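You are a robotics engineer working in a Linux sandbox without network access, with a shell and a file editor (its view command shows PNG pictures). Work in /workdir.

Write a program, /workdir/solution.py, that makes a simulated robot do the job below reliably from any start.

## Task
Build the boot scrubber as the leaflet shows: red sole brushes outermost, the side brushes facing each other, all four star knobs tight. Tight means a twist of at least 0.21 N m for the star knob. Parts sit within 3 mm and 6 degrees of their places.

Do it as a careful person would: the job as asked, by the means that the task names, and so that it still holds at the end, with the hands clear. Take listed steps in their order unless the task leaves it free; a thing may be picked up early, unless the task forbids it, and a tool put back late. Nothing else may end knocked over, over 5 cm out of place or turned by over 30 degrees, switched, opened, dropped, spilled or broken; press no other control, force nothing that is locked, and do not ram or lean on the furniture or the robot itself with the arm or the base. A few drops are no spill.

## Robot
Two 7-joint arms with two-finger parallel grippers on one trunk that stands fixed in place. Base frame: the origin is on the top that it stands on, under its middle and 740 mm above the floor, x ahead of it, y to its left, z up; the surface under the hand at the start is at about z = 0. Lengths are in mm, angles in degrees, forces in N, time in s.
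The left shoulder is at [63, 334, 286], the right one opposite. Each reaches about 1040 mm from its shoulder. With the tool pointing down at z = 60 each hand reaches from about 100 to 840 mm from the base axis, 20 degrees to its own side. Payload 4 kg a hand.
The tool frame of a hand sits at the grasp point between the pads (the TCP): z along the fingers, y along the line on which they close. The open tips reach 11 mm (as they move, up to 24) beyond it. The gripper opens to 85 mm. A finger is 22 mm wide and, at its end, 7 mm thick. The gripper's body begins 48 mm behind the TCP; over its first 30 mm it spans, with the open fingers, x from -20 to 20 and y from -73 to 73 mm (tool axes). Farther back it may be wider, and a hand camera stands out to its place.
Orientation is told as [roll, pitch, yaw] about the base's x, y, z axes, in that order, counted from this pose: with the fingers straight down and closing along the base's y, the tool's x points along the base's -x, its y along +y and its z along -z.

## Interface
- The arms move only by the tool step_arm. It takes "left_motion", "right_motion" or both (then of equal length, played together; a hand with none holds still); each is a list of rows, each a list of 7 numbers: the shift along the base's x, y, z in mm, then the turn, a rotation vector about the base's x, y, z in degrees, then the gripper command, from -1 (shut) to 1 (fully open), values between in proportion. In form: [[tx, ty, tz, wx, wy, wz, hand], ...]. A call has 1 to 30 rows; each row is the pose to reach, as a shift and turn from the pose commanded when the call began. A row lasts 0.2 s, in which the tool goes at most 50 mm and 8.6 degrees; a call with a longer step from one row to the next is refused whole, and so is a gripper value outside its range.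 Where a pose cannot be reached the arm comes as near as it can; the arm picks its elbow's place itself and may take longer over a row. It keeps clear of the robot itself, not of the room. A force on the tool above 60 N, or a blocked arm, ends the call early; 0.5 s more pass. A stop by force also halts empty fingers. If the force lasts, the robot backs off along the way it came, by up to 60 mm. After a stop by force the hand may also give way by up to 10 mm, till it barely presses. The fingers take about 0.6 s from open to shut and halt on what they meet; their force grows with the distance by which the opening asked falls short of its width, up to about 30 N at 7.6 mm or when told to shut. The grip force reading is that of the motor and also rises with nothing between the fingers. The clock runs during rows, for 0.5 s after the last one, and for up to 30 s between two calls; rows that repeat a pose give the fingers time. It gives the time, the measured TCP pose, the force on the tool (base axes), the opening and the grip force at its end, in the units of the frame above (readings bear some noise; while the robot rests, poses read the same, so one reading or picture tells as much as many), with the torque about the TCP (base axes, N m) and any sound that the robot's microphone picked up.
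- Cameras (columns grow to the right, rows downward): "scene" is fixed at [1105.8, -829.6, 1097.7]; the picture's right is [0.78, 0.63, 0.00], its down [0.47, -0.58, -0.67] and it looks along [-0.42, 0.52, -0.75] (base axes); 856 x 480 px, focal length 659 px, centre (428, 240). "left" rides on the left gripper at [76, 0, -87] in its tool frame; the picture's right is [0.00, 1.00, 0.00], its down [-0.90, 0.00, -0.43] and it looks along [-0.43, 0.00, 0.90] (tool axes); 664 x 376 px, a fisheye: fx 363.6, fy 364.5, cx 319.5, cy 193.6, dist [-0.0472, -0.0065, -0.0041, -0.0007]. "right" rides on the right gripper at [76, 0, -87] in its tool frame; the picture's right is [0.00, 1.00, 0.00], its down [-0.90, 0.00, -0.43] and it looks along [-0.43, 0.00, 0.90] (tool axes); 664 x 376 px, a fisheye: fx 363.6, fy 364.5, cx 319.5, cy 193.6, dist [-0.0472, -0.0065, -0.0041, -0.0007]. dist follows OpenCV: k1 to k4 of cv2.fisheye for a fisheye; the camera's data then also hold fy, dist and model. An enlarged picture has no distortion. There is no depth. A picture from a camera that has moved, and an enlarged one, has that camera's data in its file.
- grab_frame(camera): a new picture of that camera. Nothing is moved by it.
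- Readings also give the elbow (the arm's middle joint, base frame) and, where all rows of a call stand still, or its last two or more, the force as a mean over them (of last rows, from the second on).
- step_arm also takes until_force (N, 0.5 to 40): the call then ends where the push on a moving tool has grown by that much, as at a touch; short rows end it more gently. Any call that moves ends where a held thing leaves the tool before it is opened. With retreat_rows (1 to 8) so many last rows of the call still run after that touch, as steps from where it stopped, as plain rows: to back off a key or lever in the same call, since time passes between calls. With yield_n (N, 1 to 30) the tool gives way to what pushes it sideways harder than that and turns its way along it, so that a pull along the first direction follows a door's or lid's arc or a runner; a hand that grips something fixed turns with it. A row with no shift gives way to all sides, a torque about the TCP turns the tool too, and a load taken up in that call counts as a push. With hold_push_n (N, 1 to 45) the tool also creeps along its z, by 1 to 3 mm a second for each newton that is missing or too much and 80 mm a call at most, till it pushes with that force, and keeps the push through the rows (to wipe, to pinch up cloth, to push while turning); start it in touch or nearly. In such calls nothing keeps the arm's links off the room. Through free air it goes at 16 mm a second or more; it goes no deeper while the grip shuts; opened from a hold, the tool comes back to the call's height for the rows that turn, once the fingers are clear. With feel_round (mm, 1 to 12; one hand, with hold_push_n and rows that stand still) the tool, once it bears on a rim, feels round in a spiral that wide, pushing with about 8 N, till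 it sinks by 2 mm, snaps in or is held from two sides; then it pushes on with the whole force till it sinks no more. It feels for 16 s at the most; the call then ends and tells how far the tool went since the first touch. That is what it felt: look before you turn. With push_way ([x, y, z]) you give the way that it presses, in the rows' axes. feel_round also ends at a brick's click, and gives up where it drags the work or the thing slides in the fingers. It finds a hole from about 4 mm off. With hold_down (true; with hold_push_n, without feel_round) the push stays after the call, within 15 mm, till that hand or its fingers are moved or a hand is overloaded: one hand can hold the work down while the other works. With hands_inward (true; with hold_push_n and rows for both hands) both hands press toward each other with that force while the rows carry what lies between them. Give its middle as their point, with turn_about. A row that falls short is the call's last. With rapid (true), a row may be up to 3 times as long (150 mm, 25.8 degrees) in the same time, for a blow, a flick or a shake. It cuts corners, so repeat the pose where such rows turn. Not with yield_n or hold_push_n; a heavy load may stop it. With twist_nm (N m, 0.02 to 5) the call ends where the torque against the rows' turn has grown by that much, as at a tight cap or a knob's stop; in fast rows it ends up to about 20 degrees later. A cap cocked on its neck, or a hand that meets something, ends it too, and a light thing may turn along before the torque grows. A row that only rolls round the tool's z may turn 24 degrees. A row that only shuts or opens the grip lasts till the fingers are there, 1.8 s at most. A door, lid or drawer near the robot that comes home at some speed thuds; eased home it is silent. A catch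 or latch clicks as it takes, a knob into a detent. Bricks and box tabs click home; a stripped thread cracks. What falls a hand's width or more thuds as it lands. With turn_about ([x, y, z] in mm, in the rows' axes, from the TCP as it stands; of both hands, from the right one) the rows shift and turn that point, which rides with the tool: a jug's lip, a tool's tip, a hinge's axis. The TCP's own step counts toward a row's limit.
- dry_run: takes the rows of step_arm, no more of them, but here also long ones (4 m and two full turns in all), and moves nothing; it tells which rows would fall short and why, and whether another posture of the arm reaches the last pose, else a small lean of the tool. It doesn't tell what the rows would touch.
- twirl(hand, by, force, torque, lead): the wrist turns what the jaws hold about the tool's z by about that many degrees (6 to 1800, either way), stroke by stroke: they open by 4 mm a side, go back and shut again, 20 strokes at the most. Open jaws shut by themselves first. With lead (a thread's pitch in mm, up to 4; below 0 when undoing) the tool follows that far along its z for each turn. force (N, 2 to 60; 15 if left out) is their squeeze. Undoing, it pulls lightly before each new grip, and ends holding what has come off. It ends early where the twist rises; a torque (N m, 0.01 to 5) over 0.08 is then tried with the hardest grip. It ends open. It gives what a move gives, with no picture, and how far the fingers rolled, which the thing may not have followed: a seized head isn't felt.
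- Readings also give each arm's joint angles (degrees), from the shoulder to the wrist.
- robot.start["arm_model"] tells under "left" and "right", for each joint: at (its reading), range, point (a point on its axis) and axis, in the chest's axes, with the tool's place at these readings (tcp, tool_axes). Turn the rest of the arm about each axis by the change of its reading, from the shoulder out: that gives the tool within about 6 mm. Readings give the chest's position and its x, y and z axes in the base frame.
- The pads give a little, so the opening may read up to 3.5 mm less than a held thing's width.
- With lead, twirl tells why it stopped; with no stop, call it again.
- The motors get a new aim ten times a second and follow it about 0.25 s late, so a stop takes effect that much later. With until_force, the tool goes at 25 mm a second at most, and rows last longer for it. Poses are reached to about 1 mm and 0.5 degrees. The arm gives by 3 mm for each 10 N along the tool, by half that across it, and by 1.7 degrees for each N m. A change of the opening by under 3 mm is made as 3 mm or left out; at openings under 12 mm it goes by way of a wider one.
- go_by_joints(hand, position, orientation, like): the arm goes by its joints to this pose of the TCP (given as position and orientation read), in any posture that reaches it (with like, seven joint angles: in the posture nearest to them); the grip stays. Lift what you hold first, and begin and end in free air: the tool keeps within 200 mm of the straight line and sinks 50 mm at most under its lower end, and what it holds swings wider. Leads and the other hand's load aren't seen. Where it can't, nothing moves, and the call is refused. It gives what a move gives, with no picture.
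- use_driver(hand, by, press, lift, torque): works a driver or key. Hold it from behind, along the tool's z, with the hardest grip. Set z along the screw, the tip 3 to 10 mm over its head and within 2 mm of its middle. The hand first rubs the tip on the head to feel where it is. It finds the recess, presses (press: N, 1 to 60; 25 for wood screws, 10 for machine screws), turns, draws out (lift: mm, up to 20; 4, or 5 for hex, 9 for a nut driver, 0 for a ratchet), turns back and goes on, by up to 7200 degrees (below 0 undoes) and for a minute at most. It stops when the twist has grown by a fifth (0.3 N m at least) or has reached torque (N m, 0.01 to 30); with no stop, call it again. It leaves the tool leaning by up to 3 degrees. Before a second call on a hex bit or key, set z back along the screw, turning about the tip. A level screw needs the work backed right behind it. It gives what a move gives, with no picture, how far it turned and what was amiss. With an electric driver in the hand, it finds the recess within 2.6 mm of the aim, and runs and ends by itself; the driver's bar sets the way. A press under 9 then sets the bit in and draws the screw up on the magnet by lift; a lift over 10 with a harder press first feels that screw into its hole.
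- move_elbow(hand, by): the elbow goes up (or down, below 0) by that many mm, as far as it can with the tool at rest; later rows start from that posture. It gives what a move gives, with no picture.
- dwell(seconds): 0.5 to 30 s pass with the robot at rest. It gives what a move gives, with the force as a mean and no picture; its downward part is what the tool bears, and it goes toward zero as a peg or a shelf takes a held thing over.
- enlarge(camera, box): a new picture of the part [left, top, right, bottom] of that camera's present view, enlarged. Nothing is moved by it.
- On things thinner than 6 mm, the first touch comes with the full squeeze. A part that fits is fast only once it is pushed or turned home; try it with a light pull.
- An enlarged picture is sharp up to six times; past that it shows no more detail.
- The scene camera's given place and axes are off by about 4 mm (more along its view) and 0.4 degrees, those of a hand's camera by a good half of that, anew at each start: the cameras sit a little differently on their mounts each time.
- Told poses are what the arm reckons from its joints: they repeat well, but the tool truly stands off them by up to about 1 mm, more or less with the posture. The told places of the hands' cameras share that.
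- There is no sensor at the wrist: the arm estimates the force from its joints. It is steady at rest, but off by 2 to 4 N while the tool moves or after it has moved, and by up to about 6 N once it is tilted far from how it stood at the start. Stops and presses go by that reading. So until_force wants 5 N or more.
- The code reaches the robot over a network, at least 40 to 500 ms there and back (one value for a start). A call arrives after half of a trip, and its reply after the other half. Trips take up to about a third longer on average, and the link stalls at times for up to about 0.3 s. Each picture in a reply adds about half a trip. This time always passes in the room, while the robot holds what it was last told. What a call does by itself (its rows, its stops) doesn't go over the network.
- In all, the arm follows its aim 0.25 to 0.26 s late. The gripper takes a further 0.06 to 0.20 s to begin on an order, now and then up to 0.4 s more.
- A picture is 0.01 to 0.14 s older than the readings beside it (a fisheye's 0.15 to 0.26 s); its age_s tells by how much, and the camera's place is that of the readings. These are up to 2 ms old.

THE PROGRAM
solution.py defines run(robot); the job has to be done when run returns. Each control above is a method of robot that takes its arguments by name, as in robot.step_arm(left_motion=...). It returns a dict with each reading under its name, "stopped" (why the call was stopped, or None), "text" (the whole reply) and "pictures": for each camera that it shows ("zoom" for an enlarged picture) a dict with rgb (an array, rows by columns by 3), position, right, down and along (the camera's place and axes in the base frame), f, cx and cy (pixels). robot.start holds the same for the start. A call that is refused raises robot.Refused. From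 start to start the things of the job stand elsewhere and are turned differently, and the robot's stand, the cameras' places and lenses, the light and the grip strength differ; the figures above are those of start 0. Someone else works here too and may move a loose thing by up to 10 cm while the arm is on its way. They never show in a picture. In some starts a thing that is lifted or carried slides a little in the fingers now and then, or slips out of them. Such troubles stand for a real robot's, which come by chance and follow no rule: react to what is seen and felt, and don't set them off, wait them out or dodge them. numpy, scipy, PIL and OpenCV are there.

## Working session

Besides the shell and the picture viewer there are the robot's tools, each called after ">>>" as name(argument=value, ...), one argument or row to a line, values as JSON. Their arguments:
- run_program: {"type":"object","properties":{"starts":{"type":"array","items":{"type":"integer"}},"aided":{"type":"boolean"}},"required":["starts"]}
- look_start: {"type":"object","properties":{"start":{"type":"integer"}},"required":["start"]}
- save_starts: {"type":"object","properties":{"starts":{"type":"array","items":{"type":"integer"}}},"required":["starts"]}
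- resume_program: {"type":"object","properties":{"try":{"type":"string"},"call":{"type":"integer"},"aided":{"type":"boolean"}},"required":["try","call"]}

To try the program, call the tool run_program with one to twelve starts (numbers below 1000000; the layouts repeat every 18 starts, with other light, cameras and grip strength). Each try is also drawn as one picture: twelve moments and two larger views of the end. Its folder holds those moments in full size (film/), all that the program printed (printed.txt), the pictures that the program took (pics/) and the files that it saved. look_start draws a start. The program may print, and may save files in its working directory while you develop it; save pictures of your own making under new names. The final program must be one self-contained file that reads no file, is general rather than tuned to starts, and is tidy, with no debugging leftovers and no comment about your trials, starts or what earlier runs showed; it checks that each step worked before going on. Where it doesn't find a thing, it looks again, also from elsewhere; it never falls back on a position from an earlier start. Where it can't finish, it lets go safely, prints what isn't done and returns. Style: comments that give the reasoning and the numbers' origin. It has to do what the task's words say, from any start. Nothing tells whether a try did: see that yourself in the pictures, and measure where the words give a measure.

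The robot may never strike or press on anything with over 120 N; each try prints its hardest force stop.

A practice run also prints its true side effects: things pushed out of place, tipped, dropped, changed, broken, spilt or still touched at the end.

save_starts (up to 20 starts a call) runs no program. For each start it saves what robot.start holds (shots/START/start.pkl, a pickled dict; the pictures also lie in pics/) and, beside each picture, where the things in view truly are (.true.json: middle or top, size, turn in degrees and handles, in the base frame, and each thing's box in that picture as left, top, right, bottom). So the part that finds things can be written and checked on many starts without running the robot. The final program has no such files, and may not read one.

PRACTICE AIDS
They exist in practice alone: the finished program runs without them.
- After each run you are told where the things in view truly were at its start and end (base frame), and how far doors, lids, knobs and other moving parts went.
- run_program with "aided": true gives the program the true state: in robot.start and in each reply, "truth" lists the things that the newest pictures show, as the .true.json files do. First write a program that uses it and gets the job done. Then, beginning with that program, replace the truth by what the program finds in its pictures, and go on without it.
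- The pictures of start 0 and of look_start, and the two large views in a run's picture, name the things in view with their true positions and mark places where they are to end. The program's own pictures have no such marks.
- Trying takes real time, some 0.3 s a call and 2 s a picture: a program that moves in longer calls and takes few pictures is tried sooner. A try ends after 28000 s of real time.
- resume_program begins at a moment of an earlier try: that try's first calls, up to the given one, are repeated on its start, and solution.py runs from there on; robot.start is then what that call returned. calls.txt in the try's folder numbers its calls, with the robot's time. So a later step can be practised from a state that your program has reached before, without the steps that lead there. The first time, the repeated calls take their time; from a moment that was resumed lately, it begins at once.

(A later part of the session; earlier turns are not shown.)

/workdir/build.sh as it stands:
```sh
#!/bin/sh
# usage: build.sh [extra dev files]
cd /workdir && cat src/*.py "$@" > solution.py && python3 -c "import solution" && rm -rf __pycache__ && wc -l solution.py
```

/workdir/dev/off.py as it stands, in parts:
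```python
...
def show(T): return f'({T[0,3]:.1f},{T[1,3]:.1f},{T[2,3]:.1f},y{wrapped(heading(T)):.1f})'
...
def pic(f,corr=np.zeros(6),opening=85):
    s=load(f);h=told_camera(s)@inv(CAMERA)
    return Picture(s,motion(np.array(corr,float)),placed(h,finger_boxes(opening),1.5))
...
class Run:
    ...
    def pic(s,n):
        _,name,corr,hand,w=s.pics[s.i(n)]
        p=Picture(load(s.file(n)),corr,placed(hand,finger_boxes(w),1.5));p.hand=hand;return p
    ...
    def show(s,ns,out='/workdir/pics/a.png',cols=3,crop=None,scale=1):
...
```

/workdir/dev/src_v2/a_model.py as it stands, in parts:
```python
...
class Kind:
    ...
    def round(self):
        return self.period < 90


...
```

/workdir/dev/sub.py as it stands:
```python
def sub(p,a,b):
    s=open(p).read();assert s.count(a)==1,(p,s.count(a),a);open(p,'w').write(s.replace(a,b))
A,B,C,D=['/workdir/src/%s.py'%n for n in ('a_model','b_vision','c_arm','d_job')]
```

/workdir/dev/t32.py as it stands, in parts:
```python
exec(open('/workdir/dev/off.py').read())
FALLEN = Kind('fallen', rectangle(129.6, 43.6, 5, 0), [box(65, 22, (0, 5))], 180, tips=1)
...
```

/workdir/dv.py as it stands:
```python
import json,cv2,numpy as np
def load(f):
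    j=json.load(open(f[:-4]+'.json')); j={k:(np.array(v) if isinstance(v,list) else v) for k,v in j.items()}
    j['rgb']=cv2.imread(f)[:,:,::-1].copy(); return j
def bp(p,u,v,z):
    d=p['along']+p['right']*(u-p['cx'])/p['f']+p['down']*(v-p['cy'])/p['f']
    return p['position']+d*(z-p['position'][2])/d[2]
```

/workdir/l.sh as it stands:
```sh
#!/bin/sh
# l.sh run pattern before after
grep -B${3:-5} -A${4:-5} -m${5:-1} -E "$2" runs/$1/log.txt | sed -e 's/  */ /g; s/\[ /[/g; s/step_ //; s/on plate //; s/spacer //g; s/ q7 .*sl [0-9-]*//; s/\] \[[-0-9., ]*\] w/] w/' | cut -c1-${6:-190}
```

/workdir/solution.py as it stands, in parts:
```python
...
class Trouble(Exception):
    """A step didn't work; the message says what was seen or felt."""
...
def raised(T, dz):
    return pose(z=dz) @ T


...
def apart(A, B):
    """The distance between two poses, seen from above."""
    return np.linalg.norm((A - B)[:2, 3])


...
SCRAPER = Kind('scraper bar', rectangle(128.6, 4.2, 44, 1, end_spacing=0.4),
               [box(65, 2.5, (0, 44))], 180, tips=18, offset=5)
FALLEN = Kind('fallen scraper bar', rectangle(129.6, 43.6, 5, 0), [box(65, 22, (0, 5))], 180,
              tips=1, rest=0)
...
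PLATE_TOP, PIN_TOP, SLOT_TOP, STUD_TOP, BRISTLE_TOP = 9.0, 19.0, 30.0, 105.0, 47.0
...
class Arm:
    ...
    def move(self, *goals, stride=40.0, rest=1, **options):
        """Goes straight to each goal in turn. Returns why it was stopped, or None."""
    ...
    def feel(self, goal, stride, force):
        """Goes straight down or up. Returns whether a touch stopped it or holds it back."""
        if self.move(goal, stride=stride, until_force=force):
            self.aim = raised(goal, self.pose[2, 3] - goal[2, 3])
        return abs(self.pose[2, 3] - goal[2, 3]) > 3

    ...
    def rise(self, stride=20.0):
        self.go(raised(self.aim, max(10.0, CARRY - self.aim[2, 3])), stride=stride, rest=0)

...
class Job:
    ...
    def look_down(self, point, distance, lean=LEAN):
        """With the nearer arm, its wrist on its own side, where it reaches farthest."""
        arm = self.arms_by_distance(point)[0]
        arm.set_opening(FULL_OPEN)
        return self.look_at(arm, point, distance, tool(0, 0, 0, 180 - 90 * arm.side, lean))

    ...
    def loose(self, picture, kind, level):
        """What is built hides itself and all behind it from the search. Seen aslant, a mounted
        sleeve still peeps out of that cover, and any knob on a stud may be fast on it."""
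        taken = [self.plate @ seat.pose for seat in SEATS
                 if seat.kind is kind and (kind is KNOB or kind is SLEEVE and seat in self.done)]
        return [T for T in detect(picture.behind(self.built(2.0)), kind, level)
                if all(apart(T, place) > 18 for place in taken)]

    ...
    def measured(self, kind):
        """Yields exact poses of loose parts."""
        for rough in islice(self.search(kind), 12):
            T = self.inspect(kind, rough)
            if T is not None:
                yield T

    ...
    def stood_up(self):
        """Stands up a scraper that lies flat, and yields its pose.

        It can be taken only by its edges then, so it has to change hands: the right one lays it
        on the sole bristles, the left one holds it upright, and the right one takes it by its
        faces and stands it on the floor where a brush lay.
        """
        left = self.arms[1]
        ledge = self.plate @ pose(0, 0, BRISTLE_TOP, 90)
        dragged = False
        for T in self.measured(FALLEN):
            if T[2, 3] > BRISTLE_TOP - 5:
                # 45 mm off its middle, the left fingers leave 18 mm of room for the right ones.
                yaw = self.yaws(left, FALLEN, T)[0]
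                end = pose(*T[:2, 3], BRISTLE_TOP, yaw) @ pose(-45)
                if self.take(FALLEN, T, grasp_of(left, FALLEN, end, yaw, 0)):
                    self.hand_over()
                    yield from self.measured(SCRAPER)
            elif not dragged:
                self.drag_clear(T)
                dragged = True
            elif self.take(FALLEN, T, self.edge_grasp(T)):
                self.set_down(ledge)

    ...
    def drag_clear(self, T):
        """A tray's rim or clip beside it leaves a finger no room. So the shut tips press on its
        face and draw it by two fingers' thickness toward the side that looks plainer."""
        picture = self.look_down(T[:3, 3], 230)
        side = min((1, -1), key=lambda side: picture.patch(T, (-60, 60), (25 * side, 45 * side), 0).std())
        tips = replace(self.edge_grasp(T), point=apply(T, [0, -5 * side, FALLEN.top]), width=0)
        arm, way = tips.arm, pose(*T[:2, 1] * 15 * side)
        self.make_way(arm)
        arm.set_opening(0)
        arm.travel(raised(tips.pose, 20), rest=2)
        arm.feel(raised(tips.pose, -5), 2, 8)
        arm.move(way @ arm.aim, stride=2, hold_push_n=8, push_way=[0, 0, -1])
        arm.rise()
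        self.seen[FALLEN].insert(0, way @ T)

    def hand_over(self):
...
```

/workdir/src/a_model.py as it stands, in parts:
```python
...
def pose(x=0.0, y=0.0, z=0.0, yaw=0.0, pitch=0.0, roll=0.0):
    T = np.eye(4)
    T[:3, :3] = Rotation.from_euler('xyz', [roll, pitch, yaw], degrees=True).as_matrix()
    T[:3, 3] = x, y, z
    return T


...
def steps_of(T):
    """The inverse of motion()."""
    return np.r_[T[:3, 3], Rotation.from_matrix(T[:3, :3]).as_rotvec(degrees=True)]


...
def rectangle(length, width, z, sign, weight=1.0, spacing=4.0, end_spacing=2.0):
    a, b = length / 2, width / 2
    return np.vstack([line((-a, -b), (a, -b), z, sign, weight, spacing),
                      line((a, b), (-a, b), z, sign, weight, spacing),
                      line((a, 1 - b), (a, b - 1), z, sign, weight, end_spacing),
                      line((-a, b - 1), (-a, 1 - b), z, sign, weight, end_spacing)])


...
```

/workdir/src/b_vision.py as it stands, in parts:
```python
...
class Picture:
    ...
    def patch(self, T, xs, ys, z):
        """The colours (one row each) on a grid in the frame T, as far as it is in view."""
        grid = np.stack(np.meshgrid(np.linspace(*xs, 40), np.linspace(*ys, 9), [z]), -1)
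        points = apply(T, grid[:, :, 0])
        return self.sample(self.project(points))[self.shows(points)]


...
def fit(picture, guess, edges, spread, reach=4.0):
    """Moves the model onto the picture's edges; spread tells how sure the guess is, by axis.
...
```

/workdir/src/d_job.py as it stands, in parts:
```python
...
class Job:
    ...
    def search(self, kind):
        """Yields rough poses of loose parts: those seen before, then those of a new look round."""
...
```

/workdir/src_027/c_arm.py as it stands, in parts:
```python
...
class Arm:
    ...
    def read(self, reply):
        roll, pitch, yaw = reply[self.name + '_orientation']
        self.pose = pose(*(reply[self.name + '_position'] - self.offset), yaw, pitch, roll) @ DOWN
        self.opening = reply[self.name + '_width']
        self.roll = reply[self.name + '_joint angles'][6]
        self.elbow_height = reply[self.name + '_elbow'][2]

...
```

View /workdir/runs/030_start115/film.png

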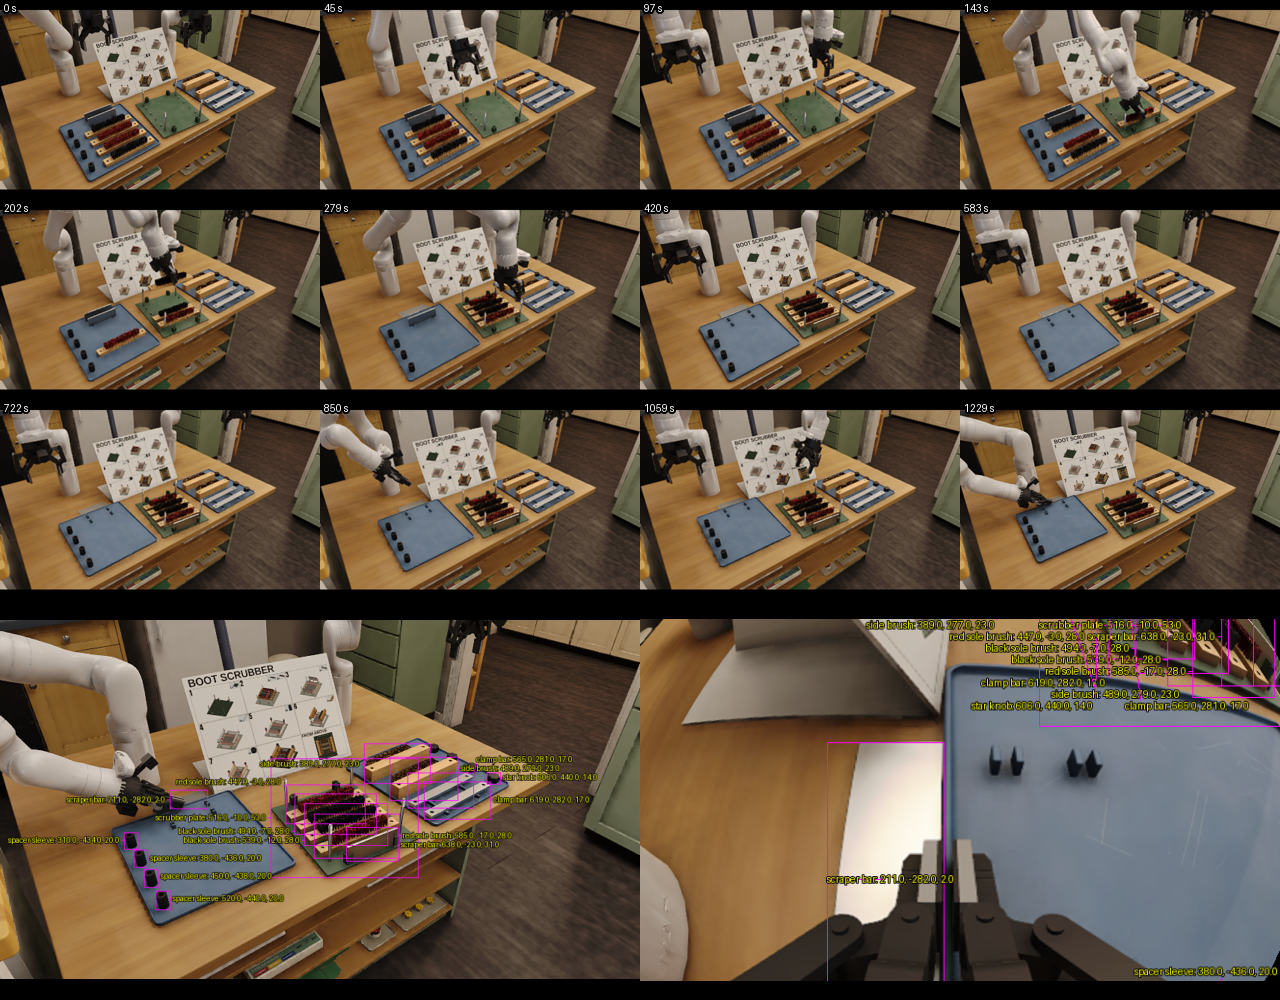

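```bash
cd /workdir && ./l.sh 030_start115 "60 N|force on the tool (rose|reached|was)|overload" 3 2 1 260 | grep -v loose; grep "inspect .fallen" runs/030_start115/log.txt | cut -c1-150; cat > dev/t33.py <<'EOF'
exec(open('/workdir/dev/off.py').read())
import re
R=Run(sys.argv[1])
for l in open(R.d+'/log.txt'):
    m=re.search(r'inspect .fallen.*-> <(\S+) (\S+) (\S+) r(\S+) p(\S+) y(\S+)> pic(\d+)',l)
    if m:
        x,y,z,r,pt,yw,n=map(float,m.groups());p=R.pic(int(n));T=pose(x,y,z,yw,pt,r)
        out=[]
        for side in (1,-1):
            c=p.patch(T,(-40,40),(25*side,40*side),0); out.append(np.round(c.std(0).sum()/c.mean(0).sum(),3) if len(c) else None)
        zs=[fit(p,T,rectangle(L,W,5,0),(10,10,8,10,5,5),2.0) for L,W in ((128.6,43),(129.6,43.6),(128.6,43.6))]
        print(int(n),show(T),out,[steps_of(pose(0,0,0,-yw)@Z)[2:5].round(1) for Z in zs])
EOF
python3 dev/t33.py 030_start115
```

```text
 219 r t 840.7 <278.8 -309.5 161.9 r-0.2 p39.8 y-89.5> err [0.2 -0.3 -0.1] F [2.5, -0.3, 0.7] w 58.5 
 220 r t 842.4 <278.0 -309.8 42.0 r0.2 p40.2 y-89.3> err [-0.6 -0.6 -1.1] F [2.6, 0.4, 1.8] w 58.5 
 222 r t 844.5 <278.9 -309.2 25.8 r0.3 p40.1 y-89.3> err [0.3 -0. 2.7] F [2.9, 2.4, 4.4] w 58.5 {'until_force': 10} ["stopped in row 5 (right hand): the force on the tool changed by as much as was asked; the commanded pose now lies on the row's line, as far al
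 223 r t 847.1 <279.9 -308.9 30.1 r-0.1 p40.5 y-89.5> err [1.3 0.3 4.3] F [3.7, 0.5, 0.6] w 23.6 ['stops so far: 1, the hardest at 60 N', 'stopped in row 1 (right hand): the force on the tool passed its limit at 60 N (the readings are from after the stop); the
 !! take the fingers shut to 24 mm, not on the fallen scraper bar
 224 r t 848.3 <279.9 -308.8 30.0 r-0.1 p40.5 y-89.5> err [-0. 0.1 -0.1] F [3.7, 0.5, 0.7] w 28.7 ['stops so far: 1, the hardest at 60 N']
   inspect [fallen scraper bar <294.1 -299.4 -2.6 r-0.5 p0.0 y89.1>] -> <294.2 -299.7 -0.0 r0.0 p-0.0 y88.6> pic119    
   inspect [fallen scraper bar <309.2 -300.1 -0.0 r0.0 p-0.0 y88.6>] -> <300.5 -299.3 -2.4 r-2.1 p0.5 y90.8> pic131    
   inspect [fallen scraper bar <277.0 -294.8 -2.6 r-2.9 p-0.5 y90.5>] -> <277.2 -295.3 -0.0 r-0.0 p-0.0 y90.2> pic207    
   inspect [fallen scraper bar <292.2 -295.3 -0.0 r-0.0 p-0.0 y90.2>] -> <278.5 -295.2 -2.1 r-2.2 p0.6 y90.7> pic218    
   inspect [fallen scraper bar <560.9 -133.1 46.2 r-2.8 p-1.0 y175.0>] -> None pic294    
   inspect [fallen scraper bar <255.9 -288.1 -2.3 r1.4 p0.1 y90.0>] -> <255.1 -289.1 -2.1 r-2.3 p0.7 y89.8> pic297    
   inspect [fallen scraper bar <270.1 -289.2 -2.1 r-2.3 p0.7 y89.8>] -> <255.3 -288.7 -2.0 r-2.5 p0.7 y89.9> pic308    
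   inspect [fallen scraper bar <560.8 -132.9 46.0 r-2.0 p-0.7 y174.8>] -> None pic386    
   inspect [fallen scraper bar <233.7 -284.3 -1.7 r0.9 p0.4 y89.2>] -> <232.7 -285.5 -2.7 r-3.8 p-0.4 y88.8> pic389    
   inspect [fallen scraper bar <247.7 -285.9 -2.7 r-3.8 p-0.4 y88.8>] -> <232.9 -285.0 -2.4 r-3.9 p-0.3 y88.8> pic401    
119 (294.2,-299.7,-0.0,y88.6) [np.float32(0.063), np.float32(0.298)] [array([-0.4, -0.1,  0.9]), array([-2.3, -0.1,  0.6]), array([-0.5, -0.1, -0.8])]
131 (300.5,-299.3,-2.4,y90.8) [np.float32(0.067), np.float32(0.129)] [array([-0.3, -0.6,  0.7]), array([-2.4, -2.2,  0.5]), array([-1. , -6.7,  0.6])]
207 (277.2,-295.3,-0.0,y90.2) [np.float32(0.066), np.float32(0.111)] [array([-0.3, -0.4,  0.9]), array([-2.3, -1.6,  0.7]), array([-0.8, -4.4,  0.8])]
218 (278.5,-295.2,-2.1,y90.7) [np.float32(0.075), np.float32(0.132)] [array([-0.2, -0.7,  0.9]), array([-2.2, -2. ,  0.7]), array([-0.7, -6.1,  0.8])]
297 (255.1,-289.1,-2.1,y89.8) [np.float32(0.071), np.float32(0.144)] [array([-0.2, -1. ,  0.5]), array([-2.1, -2.3,  0.7]), array([-0.5, -3.9,  1. ])]
308 (255.3,-288.7,-2.0,y89.9) [np.float32(0.072), np.float32(0.142)] [array([-0.1, -1.2,  0.6]), array([-2. , -2.4,  0.5]), array([-0.3, -4. ,  0.6])]
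389 (232.7,-285.5,-2.7,y88.8) [np.float32(0.075), np.float32(0.184)] [array([-0.8, -2.9, -0.3]), array([-2.7, -3.8, -0.4]), array([-1. , -4.9, -0.5])]
401 (232.9,-285.0,-2.4,y88.8) [np.float32(0.078), np.float32(0.177)] [array([-0.5, -3. , -0.3]), array([-2.4, -3.9, -0.4]), array([-0.7, -5. , -0.4])]
```

```bash
cd /workdir && python3 - <<'EOF'
exec(open('/workdir/dev/sub.py').read())
sub(A, "rectangle(129.6, 43.6, 5, 0)", "rectangle(128.6, 43, 5, 0)")
sub(D, '''        dragged = False
        for T in self.measured(FALLEN):
            if T[2, 3] > BRISTLE_TOP - 5:
''', '''        clear = None
        for T in self.measured(FALLEN):
            if apart(T, ledge) < 40:
''')
sub(D, '''            elif not dragged:
                self.drag_clear(T)
                dragged = True
''', '''            elif clear is None or apart(T, clear) > 6:
                clear = self.drag_clear(T)
''')
sub(D, '''        face and draw it by two fingers' thickness toward the side that looks plainer."""
        picture = self.look_down(T[:3, 3], 230)
        side = min((1, -1), key=lambda side: picture.patch(T, (-60, 60), (25 * side, 45 * side), 0).std())
''', '''        face and draw it 18 mm toward the side that looks plainer. Returns where it should lie."""
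        picture = self.look_down(T[:3, 3], 300)
        strips = {side: picture.patch(T, (-60, 60), (23 * side, 55 * side), 0) for side in (1, -1)}
        side = min(strips, key=lambda side: strips[side].std(0).sum() / strips[side].mean())
''')
sub(D, "pose(*T[:2, 1] * 15 * side)", "pose(*T[:2, 1] * 18 * side)")
sub(D, '''        arm.feel(raised(tips.pose, -5), 2, 8)
        arm.move(way @ arm.aim, stride=2, hold_push_n=8, push_way=[0, 0, -1])
        arm.rise()
        self.seen[FALLEN].insert(0, way @ T)
''', '''        if not arm.feel(raised(tips.pose, -10), 2, 8):
            raise Trouble("the fingers didn't find the fallen scraper bar")
        arm.move(way @ arm.aim, stride=2, hold_push_n=8, push_way=[0, 0, -1])
        arm.rise()
        self.seen[FALLEN].insert(0, way @ T)
        return way @ T
''')
EOF
python3 dev/mkresume.py 030_start115 5; cat > dev/x_fall2.py <<'EOF'

_tries = [0]
_fh = Job.free_hands
def _fh2(self):
    _tries[0] += 1
    if _tries[0] > 1: _fh(self); raise SystemExit
    return _fh(self)
Job.free_hands = _fh2
_srch = Job.search
def _search(self, kind):
    if kind is SCRAPER:
        while self.seen[kind]: yield self.seen[kind].pop(0)
    else: yield from _srch(self, kind)
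Job.search = _search
EOF
cat > f.sh <<'EOF'
#!/bin/sh
# f.sh run [regex] [lines] [width]
awk '/loose.*fallen/{f=1} f' runs/$1/log.txt | grep -v "loose\|heaped\|strays\|fit_plate" | grep -E "${2:-.}" | sed -e 's/  */ /g; s/\[ /[/g; s/step_ //; s/ t [0-9.]* / /; s/ q7 .*sl [0-9-]*//; s/\] \[[-0-9., ]*\] w/] w/; s/fallen scraper bar/F/g; s/ err \[[-0-9. ]*\]//; s/the force on the tool changed.*/touch/' | cut -c1-${4:-150} | head -${3:-70}
EOF
chmod +x f.sh; ./build.sh dev/debug.py dev/_resume.py dev/x_fall2.py; python3 -c "exec(open('solution.py').read())"
```

```text
resume from 63
1556 solution.py
```

>>> resume_program(
  try="029_start115",
  call=260,
)

```text
start 115: the program ran to its end; ended at 653 s after 139 calls; force stops 0; side effects: none; picture: runs/031_start115/film.png
truly, at the start (base frame, mm): scrubber plate middle [516.0, -10.0, 53.0], turned 84.0 degrees; red sole brush middle [564.0, -290.0, 24.0], turned 91.0 degrees; black sole brush middle [622.0, -289.0, 24.0], turned 91.0 degrees; black sole brush middle [448.0, -292.0, 24.0], turned 91.0 degrees; red sole brush middle [506.0, -291.0, 24.0], turned 91.0 degrees; scraper bar middle [392.0, -296.0, 27.0], turned 91.0 degrees; clamp bar middle [619.0, 282.0, 17.0], turned 91.0 degrees; side brush middle [489.0, 279.0, 23.0], turned 91.0 degrees; scraper bar middle [352.0, -297.0, 27.0], turned 91.0 degrees; clamp bar middle [565.0, 281.0, 17.0], turned 91.0 degrees; side brush middle [389.0, 277.0, 23.0], turned 91.0 degrees; spacer sleeve middle [618.0, -439.0, 20.0], turned 91.0 degrees; spacer sleeve middle [548.0, -440.0, 20.0], turned 91.0 degrees; spacer sleeve middle [478.0, -442.0, 20.0], turned 91.0 degrees; spacer sleeve middle [408.0, -443.0, 20.0], turned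 91.0 degrees; star knob middle [606.0, 440.0, 14.0], turned 91.0 degrees
truly, at the end (base frame, mm): scrubber plate middle [516.0, -10.0, 53.0], turned 84.0 degrees; red sole brush middle [447.0, -4.0, 28.0], turned 84.0 degrees; black sole brush middle [494.0, -7.0, 28.0], turned 84.0 degrees; black sole brush middle [539.0, -12.0, 28.0], turned 84.0 degrees; red sole brush middle [585.0, -17.0, 28.0], turned 84.0 degrees; scraper bar middle [638.0, -23.0, 31.0], turned 84.0 degrees; clamp bar middle [619.0, 282.0, 17.0], turned 91.0 degrees; side brush middle [489.0, 279.0, 23.0], turned 91.0 degrees; scraper bar middle [623.0, -290.0, 27.0], turned -89.0 degrees; clamp bar middle [565.0, 281.0, 17.0], turned 91.0 degrees; side brush middle [389.0, 277.0, 23.0], turned 91.0 degrees; spacer sleeve middle [618.0, -439.0, 20.0], turned 91.0 degrees; spacer sleeve middle [548.0, -441.0, 20.0], turned 91.0 degrees; spacer sleeve middle [478.0, -442.0, 20.0], turned 91.0 degrees; spacer sleeve middle [408.0, -443.0, 20.0], turned 91.0 degrees; star knob middle [606.0, 440.0, 14.0], turned 91.0 degrees
Part 6 of 18: the scraper bar isn't to be seen as it was taken.
Part 6 of 18: the fallen scraper bar is out of reach.
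done 5 calls 202 clock 652.4 real 280 cpu 25
```

```bash
cd /workdir && cat f.sh && ./f.sh 031_start115 . 200 220 | tail -120
```

```text
#!/bin/sh
# f.sh run [regex] [lines] [width]
awk '/loose.*fallen/{f=1} f' runs/$1/log.txt | grep -v "loose\|heaped\|strays\|fit_plate" | grep -E "${2:-.}" | sed -e 's/  */ /g; s/\[ /[/g; s/step_ //; s/ t [0-9.]* / /; s/ q7 .*sl [0-9-]*//; s/\] \[[-0-9., ]*\] w/] w/; s/fallen scraper bar/F/g; s/ err \[[-0-9. ]*\]//; s/the force on the tool changed.*/touch/' | cut -c1-${4:-150} | head -${3:-70}
 87 r <291.6 -331.3 161.7 r0.2 p25.8 y-90.0> F [-0.6, 0.9, 2.2] w 85.2 
 88 r <291.1 -331.2 124.3 r-0.2 p25.5 y-90.1> F [0.9, 3.2, 2.8] w 85.2 
 inspect [F <275.9 -300.0 -0.0 r-0.0 p0.0 y88.8>] -> <276.8 -300.2 -0.0 r-0.0 p0.0 y90.1> pic89 
 edge_grasp [<276.8 -300.2 -0.0 r-0.0 p0.0 y90.1>] -> G(r [276.8 -300.2 1.5] y270 l40 w44/58) pic89 
 90 r <277.2 -314.9 161.9 r0.3 p40.3 y-89.9> F [1.5, 1.5, 1.8] w 58.5 
 91 r <276.8 -313.6 45.3 r0.2 p40.0 y-89.8> F [1.7, 1.5, 1.6] w 58.0 
 93 r <276.5 -314.4 25.3 r0.2 p40.0 y-89.8> F [1.3, 2.4, 2.5] w 58.0 {'until_force': 10} 
 94 r <276.6 -314.6 25.3 r0.1 p39.9 y-89.8> F [1.1, 2.4, 2.1] w 44.0 
 96 r <276.4 -314.8 45.5 r0.1 p39.9 y-89.8> F [1.3, 2.5, -1.6] w 44.0 {'until_force': 15} 
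 take [F <276.8 -300.2 -0.0 r-0.0 p0.0 y90.1> G(r [276.8 -300.2 1.5] y270 l40 w44/58)] -> True pic95 
>> set_down [<515.5 -10.3 47.0 r0.0 p0.0 y84.3>] call 96
 97 r <443.5 -112.0 187.0 r-0.1 p39.8 y-93.9> F [1.3, 1.1, 0.2] w 44.0 
 98 r <514.9 -23.9 186.0 r-0.2 p40.2 y-95.4> F [-0.2, 0.7, -1.8] w 44.0 
 99 r <514.7 -24.3 117.4 r0.1 p40.2 y-95.4> F [2.7, 0.3, 1.3] w 44.0 
 100 r <515.7 -23.5 72.0 r0.1 p40.3 y-95.3> F [2.1, 2.1, 8.0] w 44.0 {'until_force': 10} 
 101 r <515.7 -23.5 72.1 r0.1 p40.3 y-95.3> F [1.4, 2.5, 3.1] w 49.6 
 102 r <514.7 -23.3 162.0 r0.1 p40.2 y-95.3> F [1.9, 1.3, 1.9] w 49.6 
 103 r <515.6 -41.0 171.4 r0.3 p25.5 y-90.0> F [1.1, 1.5, 1.5] w 85.2 
 104 r <515.8 -41.1 171.3 r0.2 p25.6 y-90.0> F [1.2, 1.6, 1.6] w 85.2 
 inspect [F <515.5 -10.3 47.0 r0.0 p0.0 y84.3>] -> <517.0 -8.6 47.0 r-0.3 p0.4 y84.6> pic105 
 106 r <445.9 -355.3 265.4 r-0.1 p6.4 y-156.3> F [1.0, 2.7, -1.1] w 85.2 
 107 r <419.7 -469.7 299.5 r0.1 p0.2 y179.9> F [1.6, 3.1, -1.5] w 85.2 
 108 r <419.7 -469.4 299.4 r0.2 p0.1 y-179.9> F [1.6, 3.3, -1.5] w 85.2 
 109 l <493.0 58.4 191.4 r0.1 p-0.4 y104.9> F [0.2, -1.1, -1.2] w 58.5 
 110 l <513.0 -54.1 162.2 r-0.1 p0.0 y84.6> F [0.0, 0.3, -1.2] w 58.5 
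 111 l <512.8 -53.0 89.6 r-0.1 p0.0 y84.6> F [-3.4, 0.4, 0.1] w 58.5 
 113 l <512.5 -53.3 69.7 r-0.1 p0.0 y84.6> F [-2.6, 1.0, -1.1] w 58.5 {'until_force': 10} 
 114 l <512.5 -53.4 70.0 r-0.1 p0.0 y84.6> F [-2.5, 1.1, -0.5] w 44.0 
 116 l <513.0 -53.4 90.1 r-0.1 p0.2 y84.6> F [-1.6, -0.6, -4.2] w 44.0 {'until_force': 15} 
 take [F <517.0 -8.6 47.0 r-0.3 p0.4 y84.6> G(l [512.7 -53.4 48. ] y85 l0 w44/58)] -> True pic115 
 117 l <548.8 -58.5 213.1 r0.2 p-0.5 y150.9> F [-1.7, 0.3, -4.2] w 44.0 
 118 l <563.4 -60.3 234.7 r0.2 p-0.6 y-179.8> F [-0.8, -0.1, -4.9] w 44.0 
 119 l <564.0 -60.1 236.0 r0.3 p-0.4 y-179.8> F [-0.3, 1.2, -3.5] w 44.0 
 120 l <564.5 -38.7 215.6 r88.2 p-0.6 y179.6> F [-0.7, 3.1, -5.3] w 44.0 
 121 r <514.8 -61.4 296.6 r0.2 p25.5 y179.9> F [0.8, 1.2, -1.4] w 19.2 
 122 r <514.8 -60.2 296.8 r0.2 p25.5 y179.9> F [1.1, 1.1, -1.6] w 19.2 
 124 r <514.6 -59.7 237.1 r0.0 p25.6 y-179.9> F [1.4, 0.0, 2.6] w 19.2 {'until_force': 10} 
 125 r <514.6 -59.5 237.3 r-0.4 p25.6 y179.9> F [0.7, 1.8, 1.6] w 5.3 
 126 l <564.4 -39.3 216.0 r88.1 p-0.3 y179.7> F [-1.7, 2.8, -2.7] w 58.8 
 127 l <564.4 21.4 216.0 r88.1 p-0.3 y179.8> F [0.0, 2.8, -3.4] w 58.8 
 128 l <442.3 401.0 287.4 r13.4 p-1.1 y-179.7> F [-0.6, 0.2, -0.3] w 58.8 
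 129 l <419.4 470.1 300.3 r0.1 p0.0 y-179.9> F [-0.6, -1.2, -0.3] w 58.8 
 130 l <420.2 470.0 300.1 r0.1 p0.0 y180.0> F [-0.1, -1.7, -1.0] w 58.8 
>> set_down [<622.0 -290.0 5.0 r0.0 p0.0 y91.0>] call 130
 131 r <612.2 -275.8 190.5 r-0.6 p25.6 y-96.6> F [1.5, 2.7, 1.2] w 4.8 
 132 move_ r <612.1 -275.7 190.5 r-0.5 p25.6 y-96.7> F [0.7, 1.9, 1.3] w 4.8 {'by': 400} ['right hand out of reach, approached as far as the arm can: row 1']
 133 r <622.0 -295.1 186.5 r-0.3 p25.4 y-89.3> F [0.6, 2.5, 0.9] w 4.8 
 134 r <621.8 -295.6 94.0 r-0.5 p25.6 y-88.9> F [0.6, 1.5, 2.0] w 4.8 
 135 r <622.1 -295.8 50.5 r-0.5 p25.9 y-88.8> F [-1.9, 2.2, 9.3] w 4.8 {'until_force': 10} 
 136 r <622.1 -295.9 50.5 r-0.5 p25.9 y-88.8> F [0.9, 3.1, 1.7] w 10.0 
 137 r <621.4 -295.8 162.5 r-0.2 p25.6 y-89.2> F [2.0, 2.3, 1.9] w 10.0 
 hand_over [] -> None pic123 
 138 r <621.7 -321.0 168.3 r-0.2 p25.5 y-90.0> F [2.8, 2.2, 1.5] w 85.2 
 139 r <621.7 -320.9 168.2 r-0.2 p25.6 y-90.0> F [2.8, 2.2, 1.6] w 85.2 
 inspect [scraper bar <622.0 -290.0 5.0 r0.0 p0.0 y91.0>] -> <621.3 -289.3 5.0 r-0.0 p0.0 y91.4> pic140 
 141 r <621.5 -294.7 161.8 r-0.2 p25.4 y-88.7> F [1.2, 0.9, 1.7] w 18.9 
 142 r <621.2 -294.4 108.5 r-0.2 p25.4 y-88.7> F [1.6, 1.5, 1.4] w 18.9 
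 144 r <622.0 -294.9 49.3 r-0.2 p25.4 y-88.7> F [2.4, 1.4, 1.7] w 18.9 {'until_force': 10} 
 145 r <621.9 -294.8 49.6 r0.1 p25.8 y-88.5> F [1.7, 2.0, 0.8] w 4.8 
 147 r <622.0 -295.5 69.5 r0.1 p25.7 y-88.5> F [1.3, 0.9, -2.3] w 4.8 {'until_force': 15} 
 take [scraper bar <621.3 -289.3 5.0 r-0.0 p0.0 y91.4> G(r [621.1 -284.3 23. ] y271 l26 w5/19)] -> True pic146 
>> mount [scraper bar#5] call 147
 148 r <514.8 -12.6 189.1 r0.5 p25.5 y-95.3> F [0.6, 0.8, -2.0] w 4.8 
 149 r <514.8 -12.4 188.6 r0.0 p25.7 y-95.8> F [2.1, 2.0, -1.3] w 4.8 
 !! watch the scraper bar isn't to be seen as it was taken
 HELD scraper bar pic150 slide [0. 0. 0. -0. -0. -0.] on plate <-0.6 2.3 143.9 r0.1 p0.1 y90.0> q [0. 0.45] w 4.8
 !! mount the scraper bar isn't to be seen as it was taken
 151 r <514.9 -12.4 188.7 r0.0 p25.7 y-95.8> F [2.1, 1.9, -1.3] w 4.8 
 152 r <515.0 -12.5 198.6 r0.1 p25.7 y-95.7> F [1.2, 2.7, -2.5] w 4.8 
>> set_down [<621.5 -290.4 5.0 r0.0 p0.0 y91.6>] call 152
 153 r <621.9 -295.8 187.0 r0.3 p26.1 y-88.4> F [2.4, 2.1, -0.6] w 4.8 
 154 r <621.5 -295.3 94.7 r0.3 p25.9 y-88.5> F [1.3, 3.8, -0.5] w 4.8 
 155 r <622.4 -294.5 59.3 r0.3 p25.9 y-88.5> F [2.0, 3.3, 0.2] w 4.8 {'until_force': 10} ["stopped in row 12 (right hand): touch
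 156 r <621.7 -294.8 59.3 r0.3 p26.0 y-88.5> F [2.0, 3.1, 1.8] w 10.0 
 157 r <621.8 -295.1 162.6 r0.3 p25.9 y-88.5> F [0.8, 0.9, -0.5] w 10.0 
 158 r <515.8 -40.8 268.9 r-0.1 p25.5 y-90.0> F [0.7, 1.6, 1.2] w 85.2 
 159 r <515.8 -40.9 268.8 r-0.1 p25.6 y-90.1> F [0.7, 1.5, 1.3] w 85.2 
 measure_plate [pic160] -> True pic160 plate <515.6 -9.5 -0.1 r0.0 p-0.0 y-5.7> 
 161 r <445.4 -356.0 291.3 r-0.1 p6.6 y-156.1> F [1.4, 1.6, -1.0] w 85.2 
 162 r <419.8 -470.4 300.2 r0.1 p0.1 y180.0> F [0.4, 1.2, -1.3] w 85.2 
 163 r <419.9 -469.9 300.3 r0.1 p0.1 y-179.9> F [0.5, 1.2, -1.4] w 85.2 
 164 l <399.9 149.4 206.7 r0.3 p18.7 y114.0> F [-1.9, 0.9, 0.4] w 85.2 
 165 l <393.7 34.4 172.0 r-0.2 p25.4 y89.9> F [-1.0, -0.2, -2.5] w 85.2 
 166 l <393.2 33.8 171.7 r-0.2 p25.4 y89.9> F [-0.3, -0.9, -1.9] w 85.2 
 168 l <393.4 1.0 175.3 r0.1 p10.2 y90.3> F [-0.3, 0.9, -0.5] w 85.2 
 169 l <393.4 0.6 176.3 r0.0 p10.2 y90.1> F [-0.9, 2.0, -0.9] w 85.2 
 sits [scraper bar#5] -> False pic170 [[-1.58 3.58 0.25 -0. -0. -0.12] 0.18]
>> fetch [scraper bar#5] call 170
 171 l <416.6 397.0 280.9 r0.0 p1.5 y166.1> F [-1.5, -0.9, -1.2] w 85.2 
 172 l <419.9 469.5 300.1 r0.3 p0.1 y-179.9> F [-2.9, -1.0, -1.2] w 85.2 
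 173 l <419.9 469.1 300.2 r0.2 p0.1 y-179.9> F [-2.9, -1.1, -0.7] w 85.2 
 174 r <465.5 -403.0 306.4 r0.1 p18.6 y-113.6> F [-0.3, 0.3, 1.2] w 85.2 
 175 r <482.1 -378.8 308.7 r-0.2 p25.3 y-90.0> F [1.0, 2.1, 0.1] w 85.2 
 176 r <482.0 -378.8 308.7 r-0.2 p25.4 y-90.1> F [0.9, 2.2, 0.1] w 85.2 
 178 r <448.3 -151.8 168.6 r-0.0 p25.6 y-90.0> F [0.7, 2.9, 0.9] w 85.2 
 179 r <448.4 -152.0 168.6 r0.0 p25.6 y-90.1> F [0.7, 2.9, 1.1] w 85.2 
 inspect [F <448.7 -120.8 44.5 r-4.2 p1.0 y173.8>] -> None pic180 
 181 r <434.5 -127.3 161.6 r0.0 p25.6 y-90.1> F [0.8, -0.6, 1.8] w 85.2 
 182 r <434.4 -127.3 122.4 r0.0 p25.6 y-90.1> F [0.9, 2.8, 2.2] w 85.2 
 inspect [F <434.9 -96.0 -1.9 r1.3 p-0.6 y174.7>] -> <435.9 -100.0 0.4 r-1.4 p-2.4 y174.0> pic183 
 184 r <435.5 -130.7 190.0 r0.1 p25.6 y-90.1> F [3.5, 1.7, -0.9] w 85.2 
 185 r <435.5 -130.9 189.3 r0.0 p25.6 y-90.1> F [3.1, 1.7, -0.9] w 85.2 
 edge_grasp [<435.9 -100.0 0.4 r-1.4 p-2.4 y174.0>] -> G(r [435.9 -100. 1.9] y354 l26 w44/58) pic186 
 187 r <447.6 -95.6 162.1 r0.0 p25.4 y-6.1> F [0.3, -1.1, -0.1] w 0.0 
 188 r <446.2 -95.7 51.6 r0.1 p25.4 y-6.0> F [0.3, 0.5, 0.0] w 0.0 
 189 r <446.5 -95.8 48.1 r0.1 p25.5 y-6.0> F [1.4, 0.5, 2.0] w 0.0 {'until_force': 8} ["stopped in row 5 (right hand): touch
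 190 r <446.0 -110.2 48.2 r0.7 p25.2 y-5.7> F [1.9, 5.8, 8.0] w 0.0 {'hold_push_n': 8, 'push_way': [0, 0, -1]} 
 191 r <444.9 -114.2 158.2 r0.1 p25.4 y-6.0> F [-0.6, 0.6, -1.1] w 0.0 
 192 r <445.0 -114.3 161.5 r0.1 p25.4 y-6.0> F [0.1, 0.1, -2.0] w 0.0 
 drag_clear [<435.9 -100.0 0.4 r-1.4 p-2.4 y174.0>] -> <434.0 -117.9 0.4 r-1.4 p-2.4 y174.0> pic186 
 193 r <435.3 -146.2 161.5 r-0.3 p25.6 y-82.4> F [0.4, 2.5, 1.6] w 85.2 
 194 r <434.1 -148.9 161.7 r-0.1 p25.3 y-90.2> F [2.0, 2.1, 1.6] w 85.2 
 195 r <433.8 -148.6 123.9 r-0.1 p25.8 y-90.0> F [1.2, 1.1, 2.0] w 85.2 
 inspect [F <434.0 -117.9 0.4 r-1.4 p-2.4 y174.0>] -> None pic196 
 197 r <577.8 -139.5 161.8 r-0.3 p25.7 y-89.9> F [1.1, 1.4, 0.3] w 85.2 
 198 r <577.7 -139.3 121.6 r0.2 p25.5 y-89.8> F [1.3, 1.3, 0.5] w 85.2 
 inspect [F <578.1 -108.4 -2.3 r-3.7 p3.6 y172.4>] -> <578.7 -115.0 -4.6 r0.6 p-1.9 y174.1> pic199 
 200 r <578.6 -145.7 185.0 r0.2 p25.4 y-89.8> F [-0.1, 2.9, 0.6] w 85.2 
 201 r <578.4 -145.6 184.8 r0.2 p25.5 y-89.8> F [-0.4, 3.3, 0.8] w 85.2 
 !! edge_grasp the F is out of reach
```

```bash
cd /workdir && wc -l src/*.py && cat dev/x_fall2.py && diff src_027/d_job.py src/d_job.py; diff src_027/a_model.py src/a_model.py; diff src_027/b_vision.py src/b_vision.py; diff src_027/c_arm.py src/c_arm.py
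```

```text
  256 src/a_model.py
  261 src/b_vision.py
  197 src/c_arm.py
  716 src/d_job.py
 1430 total

_tries = [0]
_fh = Job.free_hands
def _fh2(self):
    _tries[0] += 1
    if _tries[0] > 1: _fh(self); raise SystemExit
    return _fh(self)
Job.free_hands = _fh2
_srch = Job.search
def _search(self, kind):
    if kind is SCRAPER:
        while self.seen[kind]: yield self.seen[kind].pop(0)
    else: yield from _srch(self, kind)
Job.search = _search
91c91
<         self.seen = {seat.kind: [] for seat in SEATS}  # loose parts, as last seen
---
>         self.seen = defaultdict(list)  # loose parts by their kind, as last seen
113c113
<             if other is not arm:
---
>             if other is not arm and not (self.load and self.load.arm is other):
229c229
<             for other in {seat.kind for seat in SEATS if seat not in self.done}:
---
>             for other in {kind} | {seat.kind for seat in SEATS if seat not in self.done}:
253a254,260
>     def measured(self, kind):
>         """Yields exact poses of loose parts."""
>         for rough in islice(self.search(kind), 12):
>             T = self.inspect(kind, rough)
>             if T is not None:
>                 yield T
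> 
302,305c309
<         for rough in islice(self.search(kind), 12):
<             T = self.inspect(kind, rough)
<             if T is None:
<                 continue
---
>         for T in chain(self.measured(kind), self.stood_up() if kind is SCRAPER else ()):
427a432,507
>     # ------------------------------------------------------------------------------ a fallen scraper
> 
>     def stood_up(self):
>         """Stands up a scraper that lies flat, and yields its pose.
> 
>         It can be taken only by its edges then, so it has to change hands: the right one lays it
>         on the sole bristles, the left one holds it upright, and the right one takes it by its
>         faces and stands it on the floor where a brush lay.
>         """
>         left = self.arms[1]
>         ledge = self.plate @ pose(0, 0, BRISTLE_TOP, 90)
>         clear = None
>         for T in self.measured(FALLEN):
>             if apart(T, ledge) < 40:
>                 # 45 mm off its middle, the left fingers leave 18 mm of room for the right ones.
>                 yaw = self.yaws(left, FALLEN, T)[0]
>                 end = pose(*T[:2, 3], BRISTLE_TOP, yaw) @ pose(-45)
>                 if self.take(FALLEN, T, grasp_of(left, FALLEN, end, yaw, 0)):
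>                     self.hand_over()
>                     yield from self.measured(SCRAPER)
>             elif clear is None or apart(T, clear) > 6:
>                 clear = self.drag_clear(T)
>             elif self.take(FALLEN, T, self.edge_grasp(T)):
>                 self.set_down(ledge)
> 
>     def edge_grasp(self, T):
>         """Near the shoulder, only a wide lean keeps the wrist far enough from it."""
>         right = self.arms[0]
>         for lean in (LEAN, 40, 55):
>             grasp = grasp_of(right, FALLEN, T, self.yaws(right, FALLEN, T)[0], lean)
>             if right.reaches(grasp.pose, 10):
>                 return grasp
>         raise Trouble('the fallen scraper bar is out of reach')
> 
>     def drag_clear(self, T):
>         """A tray's rim or clip beside it leaves a finger no room. So the shut tips press on its
>         face and draw it 18 mm toward the side that looks plainer. Returns where it should lie."""
>         picture = self.look_down(T[:3, 3], 300)
>         strips = {side: picture.patch(T, (-60, 60), (23 * side, 55 * side), 0) for side in (1, -1)}
>         side = min(strips, key=lambda side: strips[side].std(0).sum() / strips[side].mean())
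>         tips = replace(self.edge_grasp(T), point=apply(T, [0, -5 * side, FALLEN.top]), width=0)
>         arm, way = tips.arm, pose(*T[:2, 1] * 18 * side)
>         self.make_way(arm)
>         arm.set_opening(0)
>         arm.travel(raised(tips.pose, 20), rest=2)
>         if not arm.feel(raised(tips.pose, -10), 2, 8):
>             raise Trouble("the fingers didn't find the fallen scraper bar")
>         arm.move(way @ arm.aim, stride=2, hold_push_n=8, push_way=[0, 0, -1])
>         arm.rise()
>         self.seen[FALLEN].insert(0, way @ T)
>         return way @ T
> 
>     def hand_over(self):
>         """Between the arms, and so high that the level left gripper (73 mm each way) clears the
>         studs. It rolls by 88 degrees only, since at 90 its pose would have no heading."""
>         right, left = self.arms
>         middle = pose(520, -60, 215)
>         upright = raised(middle, -SCRAPER.top / 2)
>         level = self.tool_at(left, middle @ pose(z=-FALLEN.top / 2), FALLEN, self.load.held)
>         grasp = grasp_of(right, SCRAPER, upright, 180, LEAN)
>         left.travel(level)
>         left.go(middle @ pose(roll=-88) @ inv(middle) @ level, rest=2)
>         try:
>             self.close_on(SCRAPER, upright, grasp)
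>         except Trouble:
>             right.grip(grasp.opening)
>             right.go(raised(right.aim, 50), right.home)
>             raise
>         floor = max(self.vacated, key=lambda T: room([T[:3, 3]], self.obstacles()))
>         self.berth = floor
>         self.load = Load(right, SCRAPER, floor, inv(right.pose) @ upright, inv(right.pose) @ upright)
>         left.grip(FALLEN.width + 14)
>         left.go(pose(y=60) @ left.aim)
>         left.park()
>         self.set_down(floor)
> 
583c663
<                     self.seen = {kind: [] for kind in self.seen}
---
>                     self.seen.clear()
14a15
> from collections import defaultdict
209a211,212
> FALLEN = Kind('fallen scraper bar', rectangle(128.6, 43, 5, 0), [box(65, 22, (0, 5))], 180,
>               tips=1, rest=0)
214c214
<     if kind is CLAMP:
---
>     if kind in (CLAMP, FALLEN):
232,233c232,234
<     # A long part tells its height by its size, and one with holes also its tilt.
<     spread = (10, 10, 2, 0.1, 0.1, 10) if kind.round else (10, 10, 8, 0.1, 0.1 if kind is SCRAPER else 3, 5)
---
>     # A long part tells its height by its size, and one with holes or a wide face also its tilt.
>     tilt = {SCRAPER: (0.1, 0.1), FALLEN: (10, 5)}.get(kind, (0.1, 3))
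>     spread = (10, 10, 2, 0.1, 0.1, 10) if kind.round else (10, 10, 8, *tilt, 5)
```

```bash
cd /workdir && cat v.py && ls runs/031_start115/pics | tail -22 && python3 v.py 031_start115 a 2 1 150 183 196 199
```

```text
# v.py run out cols scale n...
exec(open('/workdir/dev/off.py').read())
a=sys.argv;Run(a[1]).show([int(x) for x in a[5:]],f'/workdir/pics/{a[2]}.png',int(a[3]),scale=float(a[4]))
392_zoom.json
392_zoom.png
403_zoom.json
403_zoom.png
410_zoom.json
410_zoom.png
414_zoom.json
414_zoom.png
421_zoom.json
421_zoom.png
424_zoom.json
424_zoom.png
427_zoom.json
427_zoom.png
430_zoom.json
430_zoom.png
441_zoom.json
441_zoom.png
444_zoom.json
444_zoom.png
447_zoom.json
447_zoom.png
```

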